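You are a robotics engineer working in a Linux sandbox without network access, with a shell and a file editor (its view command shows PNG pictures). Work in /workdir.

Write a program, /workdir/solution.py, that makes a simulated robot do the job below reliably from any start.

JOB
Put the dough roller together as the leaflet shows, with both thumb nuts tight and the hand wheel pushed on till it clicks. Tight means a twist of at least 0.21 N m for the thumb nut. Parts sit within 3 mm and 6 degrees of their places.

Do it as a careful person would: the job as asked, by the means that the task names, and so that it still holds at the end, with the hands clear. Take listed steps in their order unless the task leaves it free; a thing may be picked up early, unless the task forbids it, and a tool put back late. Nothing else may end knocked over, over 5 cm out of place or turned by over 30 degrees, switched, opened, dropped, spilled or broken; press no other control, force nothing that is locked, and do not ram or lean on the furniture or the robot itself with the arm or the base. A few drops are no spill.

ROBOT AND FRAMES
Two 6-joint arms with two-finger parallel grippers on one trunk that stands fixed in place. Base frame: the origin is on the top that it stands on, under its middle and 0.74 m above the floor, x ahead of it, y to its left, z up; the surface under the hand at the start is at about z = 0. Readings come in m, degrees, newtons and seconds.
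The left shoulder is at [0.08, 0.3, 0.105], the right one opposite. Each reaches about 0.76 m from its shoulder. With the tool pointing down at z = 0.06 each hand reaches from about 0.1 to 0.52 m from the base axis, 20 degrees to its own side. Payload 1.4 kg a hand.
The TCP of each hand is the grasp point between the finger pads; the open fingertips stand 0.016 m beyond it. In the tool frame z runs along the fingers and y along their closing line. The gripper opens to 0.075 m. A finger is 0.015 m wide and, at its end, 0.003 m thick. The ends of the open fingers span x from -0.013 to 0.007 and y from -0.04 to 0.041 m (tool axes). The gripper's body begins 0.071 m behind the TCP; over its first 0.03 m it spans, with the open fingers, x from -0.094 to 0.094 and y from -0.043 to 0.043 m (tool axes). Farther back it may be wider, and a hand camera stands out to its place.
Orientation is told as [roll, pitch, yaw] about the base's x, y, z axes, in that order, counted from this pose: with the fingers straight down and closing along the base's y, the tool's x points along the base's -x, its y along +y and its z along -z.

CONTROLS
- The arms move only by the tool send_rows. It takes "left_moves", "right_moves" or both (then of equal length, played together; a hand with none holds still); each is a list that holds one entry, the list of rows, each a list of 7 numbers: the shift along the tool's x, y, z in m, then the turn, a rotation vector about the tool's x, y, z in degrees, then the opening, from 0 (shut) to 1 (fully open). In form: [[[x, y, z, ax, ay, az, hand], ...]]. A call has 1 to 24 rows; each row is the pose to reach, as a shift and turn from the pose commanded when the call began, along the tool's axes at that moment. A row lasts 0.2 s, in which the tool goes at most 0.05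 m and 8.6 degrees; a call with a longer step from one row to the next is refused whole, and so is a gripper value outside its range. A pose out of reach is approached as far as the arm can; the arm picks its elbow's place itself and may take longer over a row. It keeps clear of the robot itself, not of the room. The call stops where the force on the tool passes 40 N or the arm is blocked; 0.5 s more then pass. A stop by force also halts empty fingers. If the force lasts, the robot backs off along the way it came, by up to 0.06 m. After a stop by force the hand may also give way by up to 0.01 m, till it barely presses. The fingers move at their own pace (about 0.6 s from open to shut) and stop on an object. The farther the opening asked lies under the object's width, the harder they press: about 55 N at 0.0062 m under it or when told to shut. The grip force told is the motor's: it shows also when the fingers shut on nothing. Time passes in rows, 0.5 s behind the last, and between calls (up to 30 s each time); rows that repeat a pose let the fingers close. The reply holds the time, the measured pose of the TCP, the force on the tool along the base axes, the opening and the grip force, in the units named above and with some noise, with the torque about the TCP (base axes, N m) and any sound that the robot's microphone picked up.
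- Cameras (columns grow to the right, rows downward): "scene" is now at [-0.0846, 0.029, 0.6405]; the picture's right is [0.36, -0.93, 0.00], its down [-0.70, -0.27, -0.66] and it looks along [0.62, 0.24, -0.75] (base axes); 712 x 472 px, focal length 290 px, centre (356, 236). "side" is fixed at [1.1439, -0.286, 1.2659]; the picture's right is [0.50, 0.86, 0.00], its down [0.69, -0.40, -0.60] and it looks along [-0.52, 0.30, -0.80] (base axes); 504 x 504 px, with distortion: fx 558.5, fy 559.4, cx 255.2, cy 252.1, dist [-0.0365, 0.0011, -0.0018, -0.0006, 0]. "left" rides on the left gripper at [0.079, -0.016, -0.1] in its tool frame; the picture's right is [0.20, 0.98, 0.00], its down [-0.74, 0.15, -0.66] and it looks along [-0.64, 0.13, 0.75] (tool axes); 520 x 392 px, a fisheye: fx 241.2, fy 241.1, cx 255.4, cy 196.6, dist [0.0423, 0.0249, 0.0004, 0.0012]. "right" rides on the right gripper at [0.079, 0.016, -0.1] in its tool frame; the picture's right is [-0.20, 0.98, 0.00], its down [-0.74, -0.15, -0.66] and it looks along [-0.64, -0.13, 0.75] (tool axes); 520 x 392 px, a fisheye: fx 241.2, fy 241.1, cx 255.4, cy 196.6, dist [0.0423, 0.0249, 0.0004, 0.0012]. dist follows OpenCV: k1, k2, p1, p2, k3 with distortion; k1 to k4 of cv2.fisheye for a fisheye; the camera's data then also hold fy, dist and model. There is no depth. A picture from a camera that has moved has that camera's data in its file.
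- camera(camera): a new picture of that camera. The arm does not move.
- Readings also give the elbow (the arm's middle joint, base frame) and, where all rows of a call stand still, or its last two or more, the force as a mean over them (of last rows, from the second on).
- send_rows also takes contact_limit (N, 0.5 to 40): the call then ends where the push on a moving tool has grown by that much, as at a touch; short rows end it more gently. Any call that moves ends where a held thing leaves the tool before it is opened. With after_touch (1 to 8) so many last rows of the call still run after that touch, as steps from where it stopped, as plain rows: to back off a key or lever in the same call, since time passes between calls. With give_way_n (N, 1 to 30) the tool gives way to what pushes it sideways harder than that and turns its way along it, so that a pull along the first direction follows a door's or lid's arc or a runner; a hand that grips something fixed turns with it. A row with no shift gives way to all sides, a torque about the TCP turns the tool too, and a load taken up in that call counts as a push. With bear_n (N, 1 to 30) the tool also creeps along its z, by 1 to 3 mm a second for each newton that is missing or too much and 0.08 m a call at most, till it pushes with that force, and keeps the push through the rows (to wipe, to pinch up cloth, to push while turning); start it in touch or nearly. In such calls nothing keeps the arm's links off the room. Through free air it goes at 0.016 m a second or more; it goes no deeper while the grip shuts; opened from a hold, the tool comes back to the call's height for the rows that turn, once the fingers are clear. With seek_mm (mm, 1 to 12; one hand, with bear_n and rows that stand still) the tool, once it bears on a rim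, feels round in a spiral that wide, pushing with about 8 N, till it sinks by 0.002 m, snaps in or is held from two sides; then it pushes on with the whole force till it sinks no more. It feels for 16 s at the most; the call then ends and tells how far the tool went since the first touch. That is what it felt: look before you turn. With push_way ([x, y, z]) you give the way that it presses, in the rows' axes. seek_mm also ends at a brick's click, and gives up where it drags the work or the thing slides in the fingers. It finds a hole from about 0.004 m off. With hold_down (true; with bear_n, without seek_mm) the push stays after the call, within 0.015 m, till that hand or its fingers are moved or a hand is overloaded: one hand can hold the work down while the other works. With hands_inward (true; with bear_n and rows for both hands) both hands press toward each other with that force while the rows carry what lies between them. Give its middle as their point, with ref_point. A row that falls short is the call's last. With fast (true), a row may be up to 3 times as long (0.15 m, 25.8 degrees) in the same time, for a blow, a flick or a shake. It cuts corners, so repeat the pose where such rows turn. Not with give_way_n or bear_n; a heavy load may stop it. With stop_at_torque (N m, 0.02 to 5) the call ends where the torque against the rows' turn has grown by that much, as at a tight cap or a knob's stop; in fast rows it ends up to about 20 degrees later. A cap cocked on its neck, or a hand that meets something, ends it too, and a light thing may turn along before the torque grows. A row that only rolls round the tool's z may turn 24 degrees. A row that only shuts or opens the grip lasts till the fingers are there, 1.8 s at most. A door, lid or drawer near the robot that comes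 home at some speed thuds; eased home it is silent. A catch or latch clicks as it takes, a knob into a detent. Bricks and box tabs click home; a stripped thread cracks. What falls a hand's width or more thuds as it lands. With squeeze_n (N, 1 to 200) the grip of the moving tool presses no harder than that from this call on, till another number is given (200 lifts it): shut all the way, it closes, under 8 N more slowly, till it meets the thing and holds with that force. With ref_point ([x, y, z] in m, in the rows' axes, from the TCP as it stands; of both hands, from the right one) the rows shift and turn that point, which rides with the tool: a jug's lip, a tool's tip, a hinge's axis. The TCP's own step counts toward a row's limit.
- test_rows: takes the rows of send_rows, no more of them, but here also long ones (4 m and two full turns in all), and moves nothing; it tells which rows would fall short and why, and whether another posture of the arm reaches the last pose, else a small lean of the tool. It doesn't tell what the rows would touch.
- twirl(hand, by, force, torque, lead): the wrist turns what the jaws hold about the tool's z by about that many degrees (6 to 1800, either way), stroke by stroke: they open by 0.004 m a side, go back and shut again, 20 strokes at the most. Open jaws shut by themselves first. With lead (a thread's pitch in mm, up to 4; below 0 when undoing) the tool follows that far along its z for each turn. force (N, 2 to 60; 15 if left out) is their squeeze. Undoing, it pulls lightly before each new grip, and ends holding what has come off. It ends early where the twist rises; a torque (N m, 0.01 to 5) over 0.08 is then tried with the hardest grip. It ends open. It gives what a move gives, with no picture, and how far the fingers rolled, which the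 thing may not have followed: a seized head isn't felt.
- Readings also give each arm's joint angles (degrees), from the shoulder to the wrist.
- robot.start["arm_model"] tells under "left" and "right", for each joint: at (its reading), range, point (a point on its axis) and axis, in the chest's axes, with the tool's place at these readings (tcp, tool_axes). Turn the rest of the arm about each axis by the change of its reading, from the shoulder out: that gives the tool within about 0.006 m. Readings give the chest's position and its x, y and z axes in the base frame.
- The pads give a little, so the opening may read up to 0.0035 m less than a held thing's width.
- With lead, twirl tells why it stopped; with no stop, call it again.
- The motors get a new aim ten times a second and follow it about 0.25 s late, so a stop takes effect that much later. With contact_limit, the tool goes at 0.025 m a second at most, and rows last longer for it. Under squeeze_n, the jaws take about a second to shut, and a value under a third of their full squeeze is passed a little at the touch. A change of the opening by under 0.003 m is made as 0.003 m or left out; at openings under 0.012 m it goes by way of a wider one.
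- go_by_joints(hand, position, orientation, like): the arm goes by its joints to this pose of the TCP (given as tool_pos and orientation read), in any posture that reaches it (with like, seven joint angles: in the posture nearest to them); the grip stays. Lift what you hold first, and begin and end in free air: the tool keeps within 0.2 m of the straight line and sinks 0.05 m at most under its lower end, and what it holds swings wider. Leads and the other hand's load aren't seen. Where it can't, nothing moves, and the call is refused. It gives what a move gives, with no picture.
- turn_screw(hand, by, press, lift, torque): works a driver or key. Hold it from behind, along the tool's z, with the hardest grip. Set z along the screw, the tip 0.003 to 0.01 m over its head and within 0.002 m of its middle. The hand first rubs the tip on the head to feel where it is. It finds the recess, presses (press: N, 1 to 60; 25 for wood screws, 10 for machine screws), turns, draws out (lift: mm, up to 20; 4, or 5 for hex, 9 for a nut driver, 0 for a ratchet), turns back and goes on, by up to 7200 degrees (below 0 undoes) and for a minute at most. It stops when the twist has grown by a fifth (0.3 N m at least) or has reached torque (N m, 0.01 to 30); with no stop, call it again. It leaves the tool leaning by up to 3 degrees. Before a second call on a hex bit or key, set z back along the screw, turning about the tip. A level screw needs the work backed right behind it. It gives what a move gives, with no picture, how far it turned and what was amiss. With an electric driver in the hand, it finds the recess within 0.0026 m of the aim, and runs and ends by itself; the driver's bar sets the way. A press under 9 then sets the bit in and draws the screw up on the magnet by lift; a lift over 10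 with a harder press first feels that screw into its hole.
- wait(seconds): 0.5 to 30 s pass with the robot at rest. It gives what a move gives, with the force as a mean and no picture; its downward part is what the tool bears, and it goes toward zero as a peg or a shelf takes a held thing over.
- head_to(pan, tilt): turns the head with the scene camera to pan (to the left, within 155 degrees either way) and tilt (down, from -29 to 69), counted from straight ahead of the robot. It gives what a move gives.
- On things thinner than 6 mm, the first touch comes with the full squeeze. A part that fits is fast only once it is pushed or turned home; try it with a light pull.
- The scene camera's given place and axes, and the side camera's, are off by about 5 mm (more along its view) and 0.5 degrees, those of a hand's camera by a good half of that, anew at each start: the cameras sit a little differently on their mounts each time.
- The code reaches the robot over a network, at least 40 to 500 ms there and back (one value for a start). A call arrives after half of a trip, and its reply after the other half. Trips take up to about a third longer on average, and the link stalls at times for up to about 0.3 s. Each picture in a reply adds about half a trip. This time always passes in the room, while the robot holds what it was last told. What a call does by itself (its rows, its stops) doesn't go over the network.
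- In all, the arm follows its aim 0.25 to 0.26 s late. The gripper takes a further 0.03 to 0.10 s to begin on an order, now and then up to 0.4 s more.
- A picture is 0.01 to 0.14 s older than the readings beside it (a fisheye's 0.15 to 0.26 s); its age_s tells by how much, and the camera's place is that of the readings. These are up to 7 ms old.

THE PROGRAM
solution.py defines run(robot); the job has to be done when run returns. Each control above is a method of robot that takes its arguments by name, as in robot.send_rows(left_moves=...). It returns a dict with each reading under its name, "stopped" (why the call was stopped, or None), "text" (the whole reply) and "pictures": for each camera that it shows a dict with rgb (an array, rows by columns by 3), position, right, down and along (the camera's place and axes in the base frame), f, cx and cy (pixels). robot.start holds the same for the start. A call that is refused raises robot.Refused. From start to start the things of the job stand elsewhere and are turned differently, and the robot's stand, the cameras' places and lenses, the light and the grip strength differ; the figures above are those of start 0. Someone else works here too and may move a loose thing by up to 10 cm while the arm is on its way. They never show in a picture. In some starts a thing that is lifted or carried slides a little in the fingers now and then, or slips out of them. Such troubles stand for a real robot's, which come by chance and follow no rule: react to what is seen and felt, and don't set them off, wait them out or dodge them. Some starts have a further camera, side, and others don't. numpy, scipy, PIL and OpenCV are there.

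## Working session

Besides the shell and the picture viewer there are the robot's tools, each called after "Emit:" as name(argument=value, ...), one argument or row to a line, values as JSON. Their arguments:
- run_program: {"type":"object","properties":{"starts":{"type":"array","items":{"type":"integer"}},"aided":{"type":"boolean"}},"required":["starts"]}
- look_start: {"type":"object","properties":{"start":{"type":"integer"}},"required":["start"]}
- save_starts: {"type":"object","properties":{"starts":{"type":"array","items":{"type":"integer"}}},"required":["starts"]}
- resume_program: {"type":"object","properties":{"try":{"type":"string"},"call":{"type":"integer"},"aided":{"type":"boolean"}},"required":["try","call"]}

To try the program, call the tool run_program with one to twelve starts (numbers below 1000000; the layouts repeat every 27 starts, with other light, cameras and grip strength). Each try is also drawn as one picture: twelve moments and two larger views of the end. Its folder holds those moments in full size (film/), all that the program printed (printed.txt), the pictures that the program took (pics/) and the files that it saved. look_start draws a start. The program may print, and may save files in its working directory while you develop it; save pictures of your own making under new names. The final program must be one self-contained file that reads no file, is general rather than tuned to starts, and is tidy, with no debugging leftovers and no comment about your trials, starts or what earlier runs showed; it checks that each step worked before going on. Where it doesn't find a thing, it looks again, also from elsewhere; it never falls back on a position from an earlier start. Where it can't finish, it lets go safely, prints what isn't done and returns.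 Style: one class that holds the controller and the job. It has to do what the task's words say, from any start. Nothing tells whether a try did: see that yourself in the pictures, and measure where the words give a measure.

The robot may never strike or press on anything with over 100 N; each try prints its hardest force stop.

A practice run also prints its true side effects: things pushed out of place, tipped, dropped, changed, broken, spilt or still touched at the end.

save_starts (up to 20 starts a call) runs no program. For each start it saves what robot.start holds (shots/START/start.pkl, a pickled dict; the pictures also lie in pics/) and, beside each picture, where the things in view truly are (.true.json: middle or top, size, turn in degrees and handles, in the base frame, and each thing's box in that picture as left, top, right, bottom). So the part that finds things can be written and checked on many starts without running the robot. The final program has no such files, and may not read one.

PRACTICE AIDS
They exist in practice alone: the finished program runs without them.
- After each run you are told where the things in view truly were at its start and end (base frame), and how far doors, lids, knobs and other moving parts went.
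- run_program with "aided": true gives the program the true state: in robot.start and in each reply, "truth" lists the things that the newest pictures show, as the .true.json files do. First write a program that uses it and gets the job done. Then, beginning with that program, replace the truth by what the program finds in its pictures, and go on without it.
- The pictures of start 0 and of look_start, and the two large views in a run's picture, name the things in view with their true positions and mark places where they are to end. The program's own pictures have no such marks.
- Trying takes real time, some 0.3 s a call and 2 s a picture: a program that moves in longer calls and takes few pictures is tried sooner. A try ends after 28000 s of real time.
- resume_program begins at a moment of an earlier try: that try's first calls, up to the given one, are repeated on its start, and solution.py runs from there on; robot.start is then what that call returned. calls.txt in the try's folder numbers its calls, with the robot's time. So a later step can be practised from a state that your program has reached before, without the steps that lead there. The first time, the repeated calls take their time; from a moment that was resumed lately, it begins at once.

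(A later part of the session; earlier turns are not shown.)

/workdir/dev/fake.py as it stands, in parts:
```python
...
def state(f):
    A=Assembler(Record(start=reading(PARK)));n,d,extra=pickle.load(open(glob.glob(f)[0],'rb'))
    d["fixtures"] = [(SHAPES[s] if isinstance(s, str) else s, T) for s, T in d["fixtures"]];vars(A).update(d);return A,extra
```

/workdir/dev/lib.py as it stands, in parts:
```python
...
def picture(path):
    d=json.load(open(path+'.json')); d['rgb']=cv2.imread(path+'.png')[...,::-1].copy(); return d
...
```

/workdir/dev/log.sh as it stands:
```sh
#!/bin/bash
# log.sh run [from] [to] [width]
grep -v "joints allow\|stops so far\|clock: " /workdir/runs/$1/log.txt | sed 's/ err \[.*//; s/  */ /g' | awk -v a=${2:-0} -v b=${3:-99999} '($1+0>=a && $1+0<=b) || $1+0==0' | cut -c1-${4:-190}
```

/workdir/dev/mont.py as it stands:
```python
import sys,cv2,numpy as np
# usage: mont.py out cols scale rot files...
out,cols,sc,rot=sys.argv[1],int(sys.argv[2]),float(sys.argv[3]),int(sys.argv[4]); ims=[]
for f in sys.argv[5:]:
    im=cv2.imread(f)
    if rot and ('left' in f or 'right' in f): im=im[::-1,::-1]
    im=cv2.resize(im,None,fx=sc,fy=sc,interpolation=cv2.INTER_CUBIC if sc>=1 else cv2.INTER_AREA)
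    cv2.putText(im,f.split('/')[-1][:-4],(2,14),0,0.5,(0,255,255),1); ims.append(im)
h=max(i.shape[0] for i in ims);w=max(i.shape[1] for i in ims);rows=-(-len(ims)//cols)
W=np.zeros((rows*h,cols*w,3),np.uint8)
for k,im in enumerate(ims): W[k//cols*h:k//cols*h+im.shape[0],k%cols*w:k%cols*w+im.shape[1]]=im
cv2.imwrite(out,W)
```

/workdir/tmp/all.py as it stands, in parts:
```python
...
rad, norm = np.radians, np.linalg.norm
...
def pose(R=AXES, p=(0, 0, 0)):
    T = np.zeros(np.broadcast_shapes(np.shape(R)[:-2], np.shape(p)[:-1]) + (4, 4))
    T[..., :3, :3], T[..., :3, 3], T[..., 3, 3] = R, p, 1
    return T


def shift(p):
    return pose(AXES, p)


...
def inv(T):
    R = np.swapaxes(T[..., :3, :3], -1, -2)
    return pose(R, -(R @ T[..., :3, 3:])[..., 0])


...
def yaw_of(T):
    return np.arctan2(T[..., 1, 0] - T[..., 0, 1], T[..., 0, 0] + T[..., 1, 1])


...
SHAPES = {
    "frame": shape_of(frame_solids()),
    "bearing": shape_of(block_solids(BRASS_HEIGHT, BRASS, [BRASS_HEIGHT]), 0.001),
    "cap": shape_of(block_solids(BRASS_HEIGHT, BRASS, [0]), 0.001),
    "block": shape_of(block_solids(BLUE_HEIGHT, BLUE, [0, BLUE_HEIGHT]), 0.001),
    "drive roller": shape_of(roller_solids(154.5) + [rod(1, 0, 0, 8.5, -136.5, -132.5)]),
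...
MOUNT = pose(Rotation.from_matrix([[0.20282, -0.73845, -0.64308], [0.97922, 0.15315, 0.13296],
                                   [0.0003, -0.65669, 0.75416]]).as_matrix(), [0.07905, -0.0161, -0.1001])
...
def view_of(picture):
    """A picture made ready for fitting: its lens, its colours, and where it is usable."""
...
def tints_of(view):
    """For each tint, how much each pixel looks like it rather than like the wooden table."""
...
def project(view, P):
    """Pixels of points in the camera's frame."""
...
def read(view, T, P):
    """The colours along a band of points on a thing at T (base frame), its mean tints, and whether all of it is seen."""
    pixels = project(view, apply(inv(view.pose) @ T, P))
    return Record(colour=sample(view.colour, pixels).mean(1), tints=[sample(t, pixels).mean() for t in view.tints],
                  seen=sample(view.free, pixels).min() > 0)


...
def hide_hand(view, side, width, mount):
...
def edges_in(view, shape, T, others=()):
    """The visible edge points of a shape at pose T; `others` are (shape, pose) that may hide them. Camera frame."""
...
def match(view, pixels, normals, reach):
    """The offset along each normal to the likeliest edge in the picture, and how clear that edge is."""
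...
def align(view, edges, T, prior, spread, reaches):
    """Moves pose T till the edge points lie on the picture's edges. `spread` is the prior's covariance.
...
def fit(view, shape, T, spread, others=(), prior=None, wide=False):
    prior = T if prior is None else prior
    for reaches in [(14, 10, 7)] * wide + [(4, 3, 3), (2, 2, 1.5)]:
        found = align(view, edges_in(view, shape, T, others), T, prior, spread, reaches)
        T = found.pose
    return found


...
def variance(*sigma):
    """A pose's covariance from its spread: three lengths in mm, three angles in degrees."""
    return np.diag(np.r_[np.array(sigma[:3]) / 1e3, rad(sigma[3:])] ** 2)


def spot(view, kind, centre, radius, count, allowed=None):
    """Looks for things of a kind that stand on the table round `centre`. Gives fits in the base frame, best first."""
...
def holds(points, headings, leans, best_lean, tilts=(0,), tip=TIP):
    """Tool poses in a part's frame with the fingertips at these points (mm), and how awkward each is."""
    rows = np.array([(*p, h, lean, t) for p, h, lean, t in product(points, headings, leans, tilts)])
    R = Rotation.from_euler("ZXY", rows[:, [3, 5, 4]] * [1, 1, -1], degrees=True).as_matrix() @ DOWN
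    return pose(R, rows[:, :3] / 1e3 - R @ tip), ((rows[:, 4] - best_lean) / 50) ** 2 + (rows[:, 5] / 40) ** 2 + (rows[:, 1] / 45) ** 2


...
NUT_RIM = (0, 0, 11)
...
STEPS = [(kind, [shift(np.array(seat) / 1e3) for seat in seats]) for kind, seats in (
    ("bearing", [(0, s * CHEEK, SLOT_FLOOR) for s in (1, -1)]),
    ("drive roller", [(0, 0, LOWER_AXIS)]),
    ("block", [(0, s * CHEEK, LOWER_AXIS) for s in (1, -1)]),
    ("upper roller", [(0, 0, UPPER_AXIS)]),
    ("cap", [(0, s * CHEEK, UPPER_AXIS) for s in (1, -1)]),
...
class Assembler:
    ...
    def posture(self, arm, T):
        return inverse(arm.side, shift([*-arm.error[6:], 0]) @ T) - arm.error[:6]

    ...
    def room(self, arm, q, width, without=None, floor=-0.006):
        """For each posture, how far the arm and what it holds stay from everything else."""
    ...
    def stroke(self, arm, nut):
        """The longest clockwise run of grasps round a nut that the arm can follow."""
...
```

View /workdir/tmp/m.png

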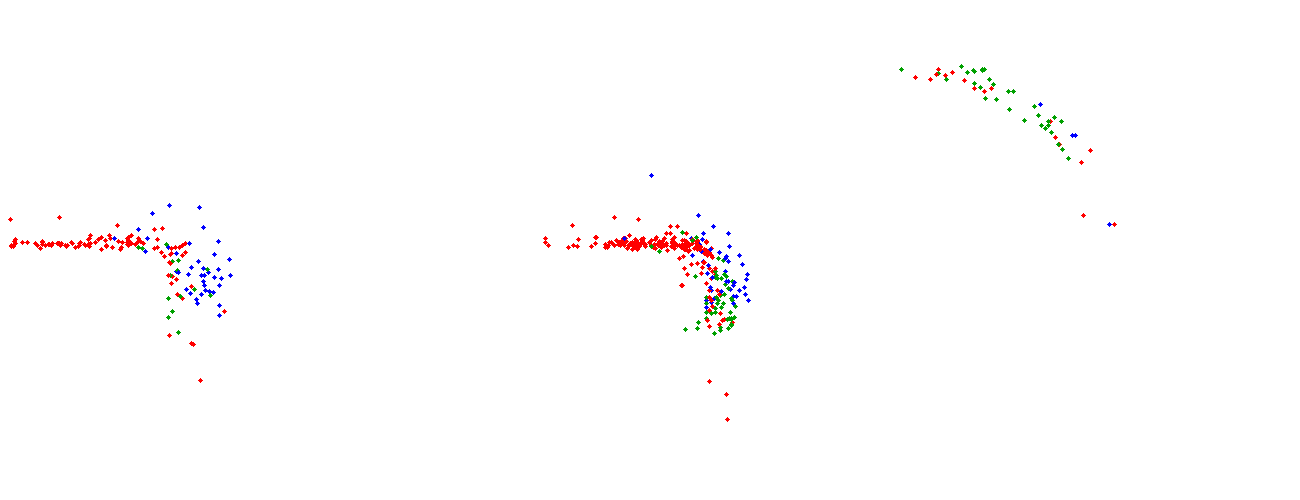

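```bash
cd /workdir; dev/log.sh 025_start25 0 400 170 | grep -v "sight .* frame\|held\|route" | awk '!/trim/ || NR>0' | grep -n "pick\|let_down\|sight\|=====\|inspect\|put \|search\|Stop" | cut -d: -f2- | head -70;  dev/log.sh 025_start6 0 400 170 | grep "pick\|let_down\|sight.*plate\|=====\|inspect\|put \|search\|Stop"
```

```text
 4 search ['bearing', 'drive roller']
 9 ===== plate [68. 0. 75.6] clock 22.0 real 34
 9 pick left plate at [293.46 -90.58 0.94] yaw 81 merit -1.11 z [ 0. -0.42 -0.91] stop None
 13 sight left plate q 0.83 n 257 [-1.98 -1.02 0.19 -0.02 -0.05 0.34]
 18 picked True F [ 2. -4. -1.] w 53.6
 32 let_down from [-0.18 -0.37 17.39 0.7 4.78 -2.07]
 34 let_down False at [-0.22 0.13 10.94 1.07 5.62 -2.03] F [-1. -0. 3.] w 53.3
 42 let_down from [ 1.3 -0.61 16.89 -1.87 0.24 -0.25]
 44 let_down False at [ 1.66 0.42 12.82 -0.03 0.21 -0.12] F [-6. 1. 1.] w 53.3
 54 let_down from [ 0.42 0.45 16.98 -0.4 -0.2 -0.53]
 57 let_down True at [ 1.17 0.11 4.07 -0.19 -0.89 0.14] F [ 6. -2. 4.] w 53.3
 61 put True
 62 inspect plate q [0.92 0.92 0.41] n 206 [ 0.38 -0.11 2.64 -0.35 0.06 -0.07]
 62 ===== plate [-68. 0. 75.6] clock 125.5 real 193
 62 pick left plate at [ 627.38 -115.62 -1.68] yaw 21 merit -3.84 z [ 0. -0.71 -0.71] stop [ 0.28 -0.1 ]
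 63 sight left plate q 0.92 n 98 [-0.76 0.79 0.03 0.03 0.01 0.1 ]
 73 picked False F [ 3. -2. 1.] w 74.9
 73 search ['plate']
 4 search ['bearing', 'drive roller']
 22 ===== plate [68. 0. 75.6] clock 64.9 real 77
 22 pick left plate at [357.59 -74.95 -1.02] yaw 70 merit -1.64 z [ 0. -0.57 -0.82] stop None
 26 sight left plate q 0.73 n 208 [ 2.18 -3.73 2.66 -0.21 0.26 0.38]
 30 picked True F [ 1. -1. -2.] w 53.4
 45 let_down from [ 0.62 -0.32 18.11 -2.82 4.07 -0.99]
 47 let_down False at [ 0.14 -0.51 11.22 -0.23 2.95 -0.8 ] F [-11. -0. -0.] w 53.4
 55 let_down from [ 1.51 0.22 18.32 -0.24 0.4 -1. ]
 57 let_down False at [ 1.17 -0.02 11.99 -0.22 1.4 -0.97] F [-1. -0. 2.] w 53.4
 63 let_down from [-0.16 -0.04 18.68 -0.51 -0.79 -0.76]
 65 let_down False at [ 3.82 3.73 13.47 -0.86 -0.75 -0.11] F [-3. 0. 1.] w 53.4
 76 let_down from [-1.07 0.38 18.34 0.61 0.44 -0.01]
 79 let_down True at [ 0.65 0.32 3.29 -0.49 -0.51 0.09] F [5. 0. 5.] w 53.4
 83 put True
 84 inspect plate q [0.83 0.82 0.5 ] n 182 [ 0.52 -0.23 2.49 -0.34 0.92 0.07]
 84 ===== plate [-68. 0. 75.6] clock 196.9 real 298
 84 pick right plate at [ 551.02 -190.15 -1.9 ] yaw 1 merit -2.54 z [ 0. 0.57 -0.82] stop None
 89 sight right plate q 0.99 n 187 [ 0.56 6.9 0.09 -0.08 -0.04 -1.06]
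 96 picked True F [ 6. -0. 2.] w 53.4
 111 let_down from [-0.02 1.92 18.83 -3.58 -1.1 0.15]
 113 let_down False at [ 5.47 -0.13 13.54 -3.61 -1.32 -0.52] F [ -9. -11. -2.] w 53.4
 126 let_down from [ 1.42 -0.12 15.89 -0.08 0.1 1.05]
 128 let_down False at [ 1.71 0.34 8.98 -0.38 0.53 1.04] F [-5. -6. -2.] w 53.4
 137 let_down from [ 0.12 -0.26 16.74 0.23 -0.14 0.59]
 139 let_down False at [ 0.06 -0.55 9.46 -0.25 0.86 0.58] F [-4. -6. -2.] w 53.4
 148 let_down from [-1.52 -0.34 15.51 0.36 0.62 0.61]
 150 let_down False at [-1.92 -0.7 9.32 -0.09 1.35 0.53] F [-5. -5. -1.] w 53.4
 161 let_down from [ 2.84 -0.56 15.94 -0.57 -1.34 -0.44]
 163 let_down False at [ 4.57 2.83 10.09 -0.25 -0.99 -0.39] F [6. 8. 6.] w 53.4
 177 let_down from [-3.26 0.19 17.14 -0.56 0.33 1. ]
 179 let_down False at [-1.1 1.39 11.29 -0.59 1.25 0.91] F [-1. -4. -1.] w 53.4
 188 put False
 188 pick right plate at [ 553.18 -183.75 -1.81] yaw 0 merit -2.49 z [-0. 0.42 -0.91] stop [0.16 0.14]
 191 sight right plate q 0.97 n 263 [ 0.74 -0.47 -6.86 -0.44 0.74 -1.39]
 191 picked False F [ 6. -1. 2.] w 74.9
 191 pick right plate at [ 553.91 -184.22 -8.67] yaw -1 merit -4.86 z [-0. 0.17 -0.98] stop [0.16 0.14]
 193 sight right plate q 0.94 n 271 [-1.24 -0.91 -0.95 -0.3 0.02 0.19]
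 193 picked False F [-3. 0. -2.] w 74.9
 193 pick right plate at [ 552.68 -185.13 -9.63] yaw -1 merit -5.30 z [-0. 0.09 -1. ] stop [0.2 0.14]
 195 sight right plate q 0.98 n 332 [-0.81 -0.38 -0.76 -0.09 0.29 0.1 ]
 195 picked False F [-6. -0. -2.] w 74.9
```

```bash
cd /workdir; dev/log.sh 025_start25 62 74 170;  dev/log.sh 025_start25 18 44 170 | grep -v "sight"; python3 dev/mont.py tmp/m.png 2 0.7 0 runs/025_start6/o0128.jpg runs/025_start6/o0139.jpg runs/025_start25/o0044.jpg runs/025_start25/o0063.jpg
```

```text
 0 only ['plate']
 0 sight left frame q 0.40 n 510 None
 62 sight left frame q 0.81 n 582 [-0.67 -0.98 -0.65 0.11 0.21 -0.03]
 62 inspect plate q [0.92 0.92 0.41] n 206 [ 0.38 -0.11 2.64 -0.35 0.06 -0.07]
 62 ===== plate [-68. 0. 75.6] clock 125.5 real 193
 62 pick left plate at [ 627.38 -115.62 -1.68] yaw 21 merit -3.84 z [ 0. -0.71 -0.71] stop [ 0.28 -0.1 ]
 63 sight left plate q 0.92 n 98 [-0.76 0.79 0.03 0.03 0.01 0.1 ]
 65 trim True [-0. 1.87 -8.87 0.73 0.64 0.22] -> [-0.88 0.03 0.07 0.11 0.24 -0.05]
 68 trim True [ 1.05 -0.07 -3.35 -0.06 -0.19 0.1 ] -> [ 1.21 2.26 -3.21 0.67 0.19 0.44]
 69 LOST plate w 0.0 at [596.54 -39.63 17.58]
 73 picked False F [ 3. -2. 1.] w 74.9
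 73 search ['plate']
 73 route left 2 to [ 75. -15. 95. 82. 0. 0.]
 0 only ['plate']
 18 picked True F [ 2. -4. -1.] w 53.6
 18 put_in
 18 route left 3 to [-19. 39. 51. 83. -24. 78.]
 21 held True q 0.62 n 172 [ 1.19 0.47 2.01 -0.06 3.03 0.56]
 24 trim True [-11.95 7.7 -1.69 -4.57 -1.18 1.01] -> [-0.78 -0.84 3.08 -3.76 -3.78 0.86]
 25 held True q 0.70 n 197 [ 5.62 -0.09 -4.13 1.95 -0.74 -0.92]
 28 trim True [-1.68 -7.63 1.71 -3.32 -6. 0.89] -> [ 0.33 -0.32 1.05 -1.16 -6.35 2.27]
 29 held True q 0.63 n 174 [-0.02 0.03 0.13 -0.49 -0.05 0.25]
 31 trim True [ 0.32 -0.24 1.16 -1.04 -5.81 2.26] -> [ 0.4 0.27 -0.1 -1.01 -5.63 2.07]
 32 held True q 0.67 n 184 [-0.03 0. 0.02 -0.06 -0.02 0.04]
 32 trim False [ 0.4 0.3 -0.09 -0.98 -5.56 2.08] -> [ 0.4 0.3 -0.09 -0.98 -5.56 2.08]
 32 let_down from [-0.18 -0.37 17.39 0.7 4.78 -2.07]
 34 held True q 0.68 n 186 [ 0.04 -0.01 0.03 -0.01 0.16 0.01]
 34 let_down False at [-0.22 0.13 10.94 1.07 5.62 -2.03] F [-1. -0. 3.] w 53.3
 36 held True q 0.71 n 200 [-0.02 0.03 0.05 -0.16 0.02 0.08]
 38 trim True [ 2.03 -12.1 -1.8 -0.72 -0.98 -1.12] -> [ 0.07 -0.38 -2.12 2.86 -0.63 1.06]
 39 held True q 0.77 n 217 [ 0.02 -0.02 -0.03 -0. -0.01 0.02]
 41 trim True [ 0.67 3.61 -1.31 2.86 -0.59 1.58] -> [ 0.57 0.58 0.09 1.64 -0.89 0.3 ]
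 42 held True q 0.80 n 226 [ 0.05 -0.02 -0.07 0.09 -0.01 -0.03]
 42 trim False [ 0.41 0.35 0.41 1.6 -1.02 0.27] -> [ 0.41 0.35 0.41 1.6 -1.02 0.27]
 42 let_down from [ 1.3 -0.61 16.89 -1.87 0.24 -0.25]
 44 held True q 0.68 n 181 [ 0.46 -0. 0.32 -0.44 1.99 0.23]
 44 let_down False at [ 1.66 0.42 12.82 -0.03 0.21 -0.12] F [-6. 1. 1.] w 53.3
```

View /workdir/tmp/m.png

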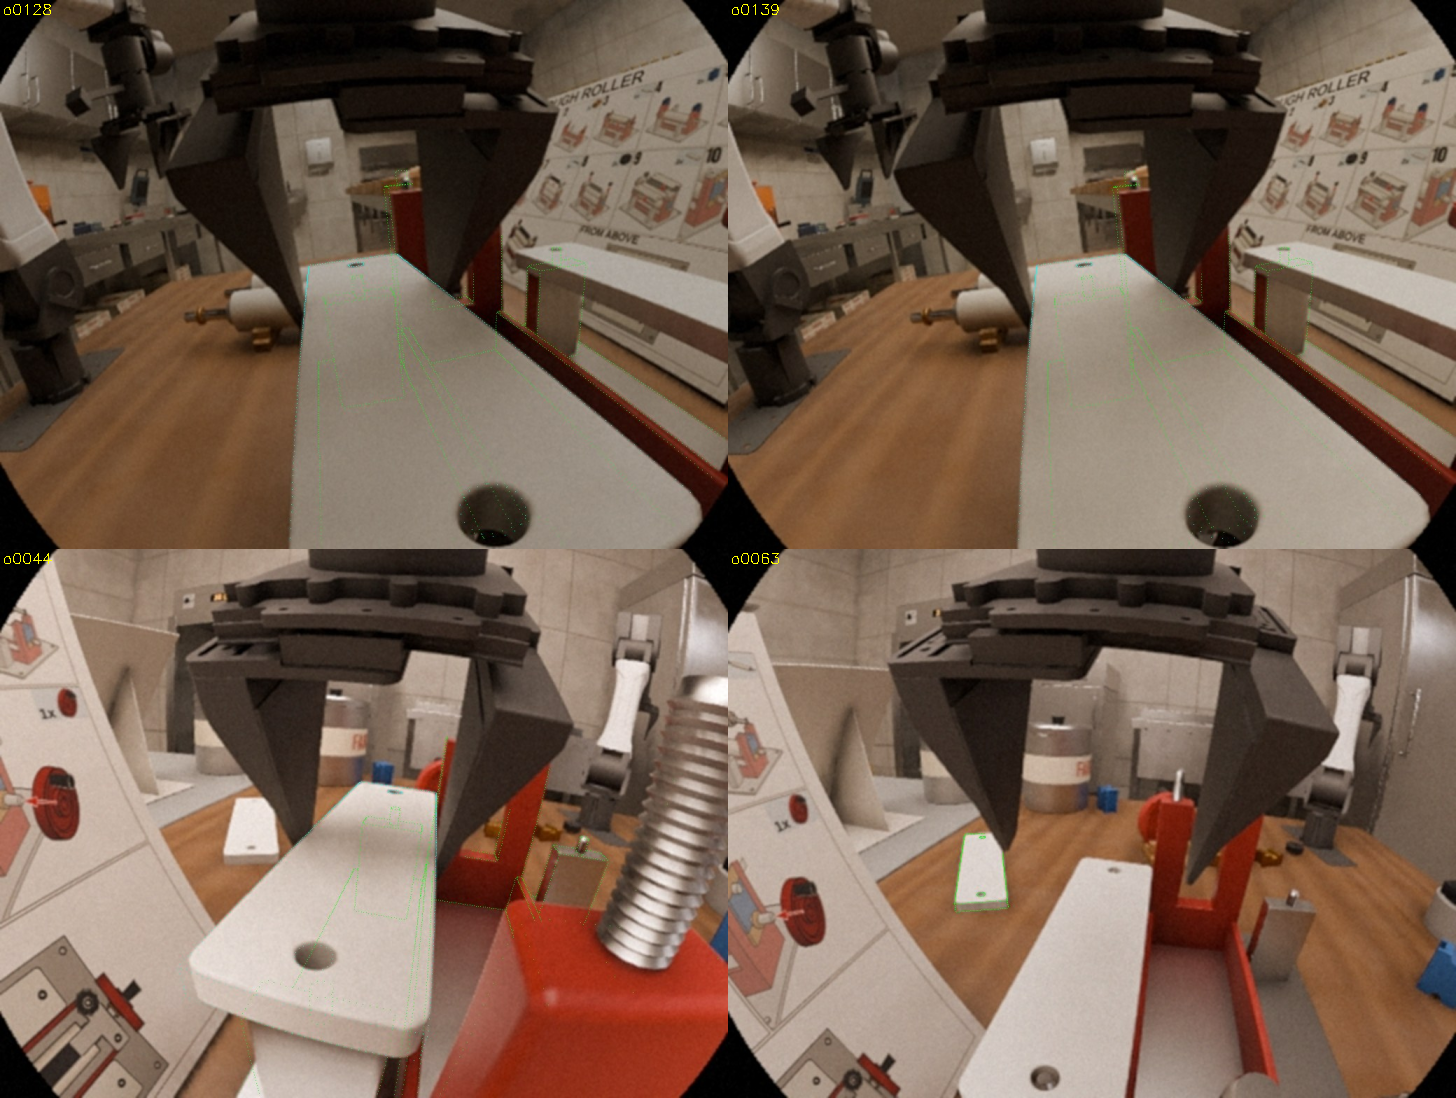

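```bash
cd /workdir; cat > tmp/v2.py <<'E'
exec(open('dev/fake.py').read())
A,_=state('runs/025_start2/s0345_screw*');arm=A.arms[0];nut=A.fitted[-1];nut.pose=A.frame@shift(STEPS[6][1][0][:3,3])
print(nut.pose[:3,3],np.degrees(yaw_of(A.frame)),np.degrees(arm.error[:6]),len(arm.failed))
arm.failed=[]
print(len(A.stroke(arm,nut))*7)
for lean in (0,10,20,30,40):
    hs=np.arange(120,-121,-20);g=holds([NUT_RIM],hs,[lean],0)[0];T=shift(.012*Z)@nut.pose@g;q=A.posture(arm,T)
    print(lean,'J4',np.degrees(q[:,3]).round(0),'room',(A.room(arm,np.nan_to_num(q),.046,nut)*1e3).round(0))
E
python3 tmp/v2.py
```

```text
[0.34   0.3716 0.145 ] 10.347545040061444 [-0.2924  0.0678 -0.2359 -1.867   0.6195 -2.8142] 2
133
0 J4 [90. 90. 91. 91. 92. 92. 92. 92. 92. 91. 90. 90. 90.] room [20. 20. 20. 20. 20. 20. 20. 20. 20. 20. 20. 20. 20.]
10 J4 [96. 92. 89. 86. 83. 82. 81. 82. 84. 86. 90. 93. 96.] room [20. 20. 20. 20. 20. 20. 20. 20. 20. 20. 20. 20. 20.]
20 J4 [102.  96.  88.  81.  75.  71.  70.  72.  76.  82.  90.  97. 104.] room [20. 20. 20. 20. 20. 20. 20. 20. 20. 20. 20. 20. 20.]
30 J4 [110. 100.  88.  76.  67.  61.  59.  61.  68.  79.  91. 103. 112.] room [20. 20. 20. 20. 20. 20. 20. 20. 20. 20. 20. 20. 20.]
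40 J4 [119. 106.  90.  73.  58.  50.  48.  51.  61.  76.  94. 109. 121.] room [20. 20. 20. 20. 20. 20. 20. 20. 20. 20. 20. 20. 20.]
```

```bash
cd /workdir; dev/log.sh 025_start13 183 192 200; ls runs/025_start13/o018*; python3 dev/mont.py tmp/m.png 1 1 0 runs/025_start13/o0187.jpg
```

```text
 0 only ['bearing', 'drive', 'block', 'upper', 'cap']
 0 sight left frame q 0.90 n 973 [-0.17 -0.21 0.2 -0.02 -0.01 0. ]
 183 put True
 184 sight left frame q 0.78 n 422 [ 0.13 0.46 -1.85 0.26 0.03 -0.03]
 184 inspect cap q [0.88 0.74 0.55 0.6 0.48] n 132 [-0.07 0.31 -0.39 0.14 -0.15 -0.3 ]
 184 ===== cap [ 0. -116. 115.7] clock 372.1 real 625
 184 pick right cap at [ 216.98 -264.89 -2.6 ] yaw -18 merit -2.13 z [ 0. 0. -1.] stop [0.24 0.1 ]
 184 route left 1 to [ 75. -15. 95. 82. 0. 0.]
 185 route right 1 to [ 7. -18. 131. 67. -1. 24.]
 187 sight right cap q 0.85 n 157 [ 1.5 -1.69 0.26 -0.09 -0. 0.05]
 187 picked False F [ 1. -0. -0.] w 50.7
 187 search ['cap']
 187 route right 1 to [-130. 20. 62. 80. 0. 0.]
 189 route left 1 to [145. 45. 25. 80. 0. 0.]
 192 tins [array([ 206., -752.]), array([ 570., -470.]), array([ 808., -502.])]
 192 route left 1 to [145. 45. 25. 80. 0. 0.]
runs/025_start13/o0184.jpg
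runs/025_start13/o0187.jpg
```

View /workdir/tmp/m.png

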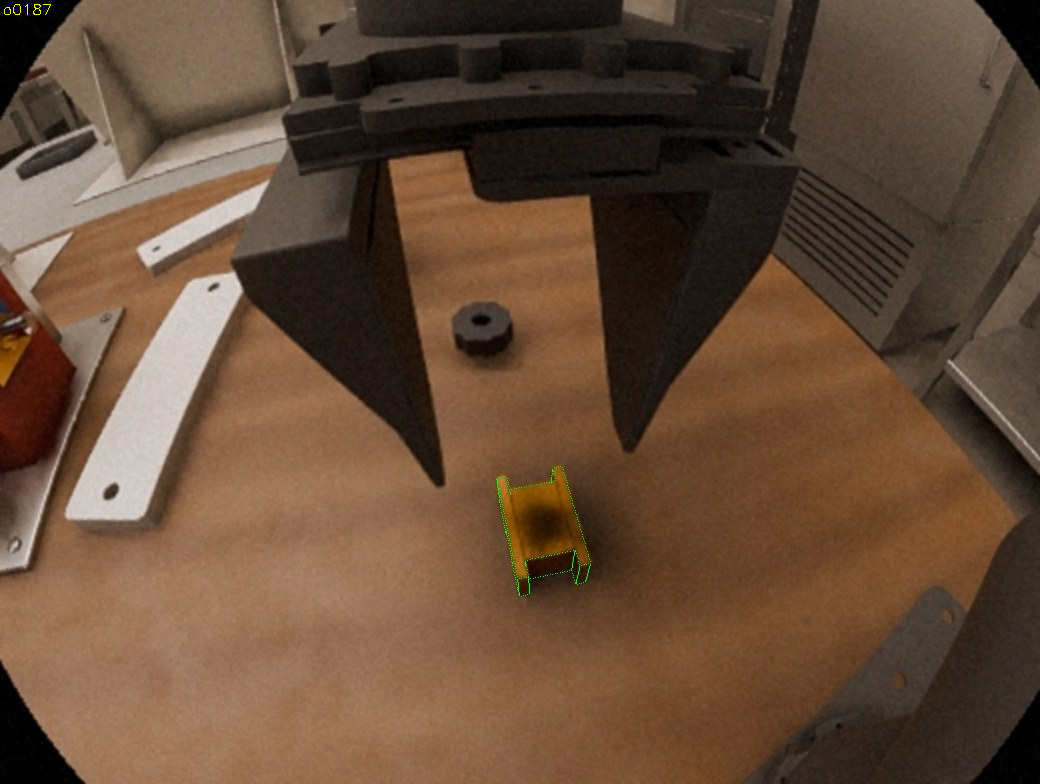

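```bash
cd /workdir; cat dev/lib.py | head -30; ls runs/025_start13/pics | head -5; cat > tmp/v3.py <<'E'
exec(open('dev/fake.py').read())
import re
crops=[]
for run in ('025_start5','025_start13','025_start26','025_start0','025_start19'):
    for l in open(f'runs/{run}/log.txt'):
        m=re.match(r'\s*(\d+)\s+sight (\w+) (bearing|cap) q (\S+)',l)
        if not m or float(m[4])<.55: continue
        n=int(m[1]);calls=[c for c in open(f'runs/{run}/calls.txt')]
        o=cv2.imread(f'runs/{run}/o{n:04d}.jpg')[::-2,::-2,::-1].astype(float)
        fs=glob.glob(f'runs/{run}/pics/*{m[2]}.png')
        f=min(fs,key=lambda f:np.abs(cv2.imread(f)[::8,::8,::-1]-o[::8,::8]).mean())
        v=view_of(picture(f));side=1 if m[2]=='left' else -1;mount=np.diag([1,side,1,1])@MOUNT@np.diag([side,1,1,1])
        hide_hand(v,side,.05,mount);v.tints=tints_of(v)
        for s in spot(v,'bearing',(v.pose@inv(mount))[:3,3],.2,3):
            T=inv(v.pose)@s.pose;fs=[fit(v,SHAPES[k],T,variance(3,3,6,3,3,3)) for k in ('bearing','cap')]
            if max(x.quality for x in fs)<.6 or s.colour<.4: continue
            T=max(fs,key=lambda x:x.quality).pose;qs=[]
            for k in ('bearing','cap'):
                e=edges_in(v,SHAPES[k],T);keep=(np.abs(e[0][:,0])<.007)&(e[0][:,2]>.01)
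                qs.append(align(v,[a[keep] for a in e],T,T,variance(*[.2]*6),(2,1.5)).quality)
            line=read(v,v.pose@T,0.0095*np.linspace(-1,1,21)[:,None,None]*X+np.outer([-0.004,0,0.004],Y)+.02*Z)
            print(len(crops),run,n,'d%.2f'%norm(T[:3,3]),'whole %.2f %.2f'%(fs[0].quality,fs[1].quality),'mid %.2f %.2f'%tuple(qs),'stripe %.2f'%(norm(np.ptp(line.colour,axis=0))/(line.colour[:,0].mean()+25)))
            u=project(v,T[:3,3]);c=cv2.resize(cv2.getRectSubPix(v.rgb,(90,90),tuple(map(float,u))),(150,150))[::-1,::-1,::-1].copy();cv2.putText(c,str(len(crops)),(2,14),0,.5,(0,255,0));crops.append(c)
while len(crops)%8: crops.append(0*crops[0])
cv2.imwrite('tmp/m.png',np.vstack([np.hstack(crops[i:i+8]) for i in range(0,len(crops),8)]))
E
timeout 550 python3 tmp/v3.py
```

```text
import glob,json,pickle,sys,time
import os
_s=''.join(open(_f).read() for _f in sorted(glob.glob('/workdir/src/*.py')));open('/workdir/tmp/all.py','w').write(_s);exec(compile(_s,'/workdir/tmp/all.py','exec'))
np.set_printoptions(suppress=True,linewidth=170,precision=4)
def picture(path):
    d=json.load(open(path+'.json')); d['rgb']=cv2.imread(path+'.png')[...,::-1].copy(); return d
def sheet(ims,cols,out,gamma=1):
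    h=max(i.shape[0] for i in ims);w=max(i.shape[1] for i in ims);rows=-(-len(ims)//cols)
    W=np.zeros((rows*h,cols*w,3),np.uint8)
    for k,im in enumerate(ims): W[k//cols*h:k//cols*h+im.shape[0],k%cols*w:k%cols*w+im.shape[1]]=im
    cv2.imwrite(out,(255*(W[...,::-1]/255.)**gamma).astype(np.uint8))
COLS=[(0,255,0),(0,255,255),(255,0,255),(255,255,0)]
def draw(view,items,sc=2,crop=None,occ=True):
    "items: (shape, pose in camera frame)"
    im=cv2.resize(view.rgb,None,fx=sc,fy=sc,interpolation=cv2.INTER_CUBIC);im=(255*(im/255.)**.8).astype(np.uint8);us=[]
    for k,(sh,T) in enumerate(items):
        P=edges_in(view,sh,T,[it for j,it in enumerate(items) if j!=k] if occ else ())[0]
        if not len(P): us.append(np.zeros((0,2)));continue
        uv=project(view,apply(T,P));us.append(uv)
        for u in (uv+.5)*sc-.5: cv2.circle(im,(int(round(u[0])),int(round(u[1]))),0 if sc<4 else 1,COLS[k%4],-1)
    if crop is not None and len(us[0]):
        lo=np.maximum((us[0].min(0)-crop)*sc,0).astype(int);hi=((us[0].max(0)+crop)*sc).astype(int);im=im[lo[1]:hi[1],lo[0]:hi[0]]
    return im[::-1,::-1].copy() if view.fisheye else im
def tintim(v):
    C=np.array([[0,0,0],[255,255,255],[255,0,0],[0,80,255],[0,200,0],[255,200,0]]);im=np.clip(np.tensordot(v.tints,C,(0,0)),0,255).astype(np.uint8);im[v.free==0]//=4;im[v.free==0]+=40
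    return im[::-1,::-1].copy() if v.fisheye else im
def scenes(st): return [f[:-4] for f in sorted(glob.glob(glob.glob(f'/workdir/runs/00[789]_start{st}/pics')[0]+'/*scene.png'))]
000_left.json
000_left.png
000_right.json
000_right.png
000_scene.jsonTraceback (most recent call last):
  File "/workdir/tmp/v3.py", line 12, in <module>
    v=view_of(picture(f));side=1 if m[2]=='left' else -1;mount=np.diag([1,side,1,1])@MOUNT@np.diag([side,1,1,1])
              ~~~~~~~^^^
  File "<string>", line 6, in picture
FileNotFoundError: [Errno 2] No such file or directory: 'runs/025_start5/pics/023_left.png.json'
```

View /workdir/tmp/m.png

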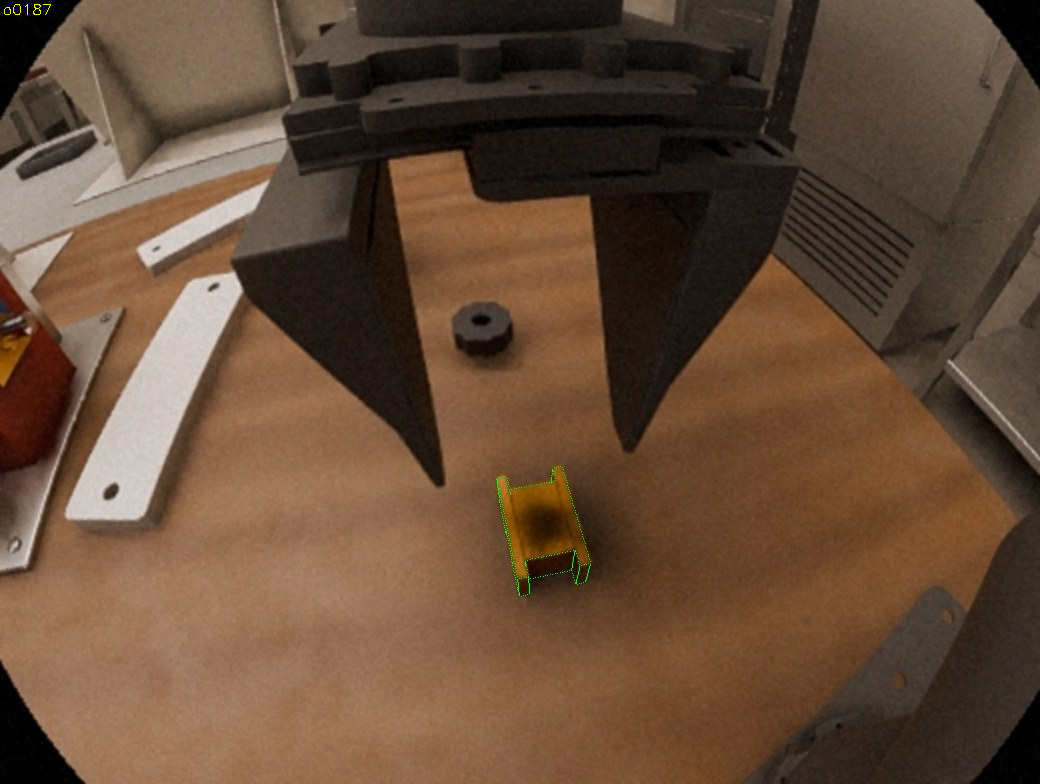

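```bash
cd /workdir; sed -i 's/view_of(picture(f));/view_of(picture(f[:-4]));/' tmp/v3.py; sed -i "s/'stripe %.2f'%(norm(np.ptp(line.colour,axis=0))\/(line.colour\[:,0\].mean()+25)))/'stripe %.2f sharp %.2f'%(norm(np.ptp(line.colour,axis=0))\/(line.colour[:,0].mean()+25),norm(np.diff(line.colour,2,axis=0),axis=1).max()\/(line.colour[:,0].mean()+25)))/" tmp/v3.py; timeout 550 python3 tmp/v3.py
```

```text
0 025_start5 18 d0.19 whole 0.90 0.88 mid 0.91 0.62 stripe 1.16 sharp 0.22
1 025_start5 38 d0.17 whole 0.86 0.84 mid 0.54 0.48 stripe 0.35 sharp 0.12
2 025_start5 176 d0.17 whole 0.82 0.92 mid 0.29 1.00 stripe 0.03 sharp 0.01
3 025_start5 176 d0.19 whole 0.87 0.89 mid 1.00 1.00 stripe 0.08 sharp 0.01
4 025_start5 194 d0.18 whole 0.86 0.86 mid 0.87 0.93 stripe 0.12 sharp 0.02
5 025_start13 13 d0.18 whole 0.83 0.78 mid 0.89 0.63 stripe 1.25 sharp 0.28
6 025_start13 38 d0.18 whole 0.79 0.78 mid 0.67 0.23 stripe 0.59 sharp 0.26
7 025_start13 165 d0.18 whole 0.82 0.82 mid 1.00 1.00 stripe 0.11 sharp 0.01
8 025_start13 187 d0.19 whole 0.92 0.93 mid 1.00 1.00 stripe 1.41 sharp 0.05
9 025_start26 20 d0.19 whole 0.90 0.87 mid 1.00 0.76 stripe 1.32 sharp 0.36
10 025_start26 37 d0.19 whole 0.86 0.79 mid 0.85 0.16 stripe 1.16 sharp 0.24
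11 025_start26 78 d0.20 whole 0.92 0.90 mid 0.98 0.87 stripe 1.24 sharp 0.39
12 025_start26 78 d0.22 whole 0.68 0.74 mid 0.34 1.00 stripe 0.87 sharp 0.12
13 025_start26 78 d0.23 whole 0.50 0.80 mid 0.30 1.00 stripe 0.48 sharp 0.02
14 025_start26 96 d0.21 whole 0.93 0.89 mid 0.96 0.70 stripe 1.28 sharp 0.34
15 025_start26 96 d0.22 whole 0.70 0.76 mid 0.30 1.00 stripe 1.29 sharp 0.07
16 025_start26 96 d0.23 whole 0.66 0.78 mid 0.22 1.00 stripe 0.91 sharp 0.10
17 025_start26 132 d0.13 whole 0.60 0.63 mid 0.00 1.00 stripe 0.27 sharp 0.06
18 025_start26 152 d0.21 whole 0.91 0.89 mid 0.96 0.73 stripe 1.31 sharp 0.42
19 025_start26 152 d0.22 whole 0.76 0.80 mid 0.37 1.00 stripe 1.39 sharp 0.11
20 025_start26 152 d0.23 whole 0.68 0.81 mid 0.32 1.00 stripe 0.40 sharp 0.01
21 025_start0 28 d0.28 whole 0.85 0.81 mid 0.88 0.66 stripe 0.84 sharp 0.12
22 025_start0 28 d0.18 whole 0.86 0.78 mid 0.83 0.16 stripe 1.27 sharp 0.30
23 025_start0 28 d0.17 whole 0.86 0.94 mid 0.24 1.00 stripe 0.17 sharp 0.01
24 025_start0 53 d0.18 whole 0.87 0.82 mid 0.85 0.42 stripe 1.17 sharp 0.27
25 025_start0 53 d0.16 whole 0.88 0.96 mid 0.39 1.00 stripe 0.26 sharp 0.01
26 025_start19 20 d0.21 whole 0.95 0.93 mid 1.00 0.74 stripe 1.04 sharp 0.40
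27 025_start19 20 d0.21 whole 0.95 0.95 mid 0.93 0.93 stripe 0.65 sharp 0.18
```

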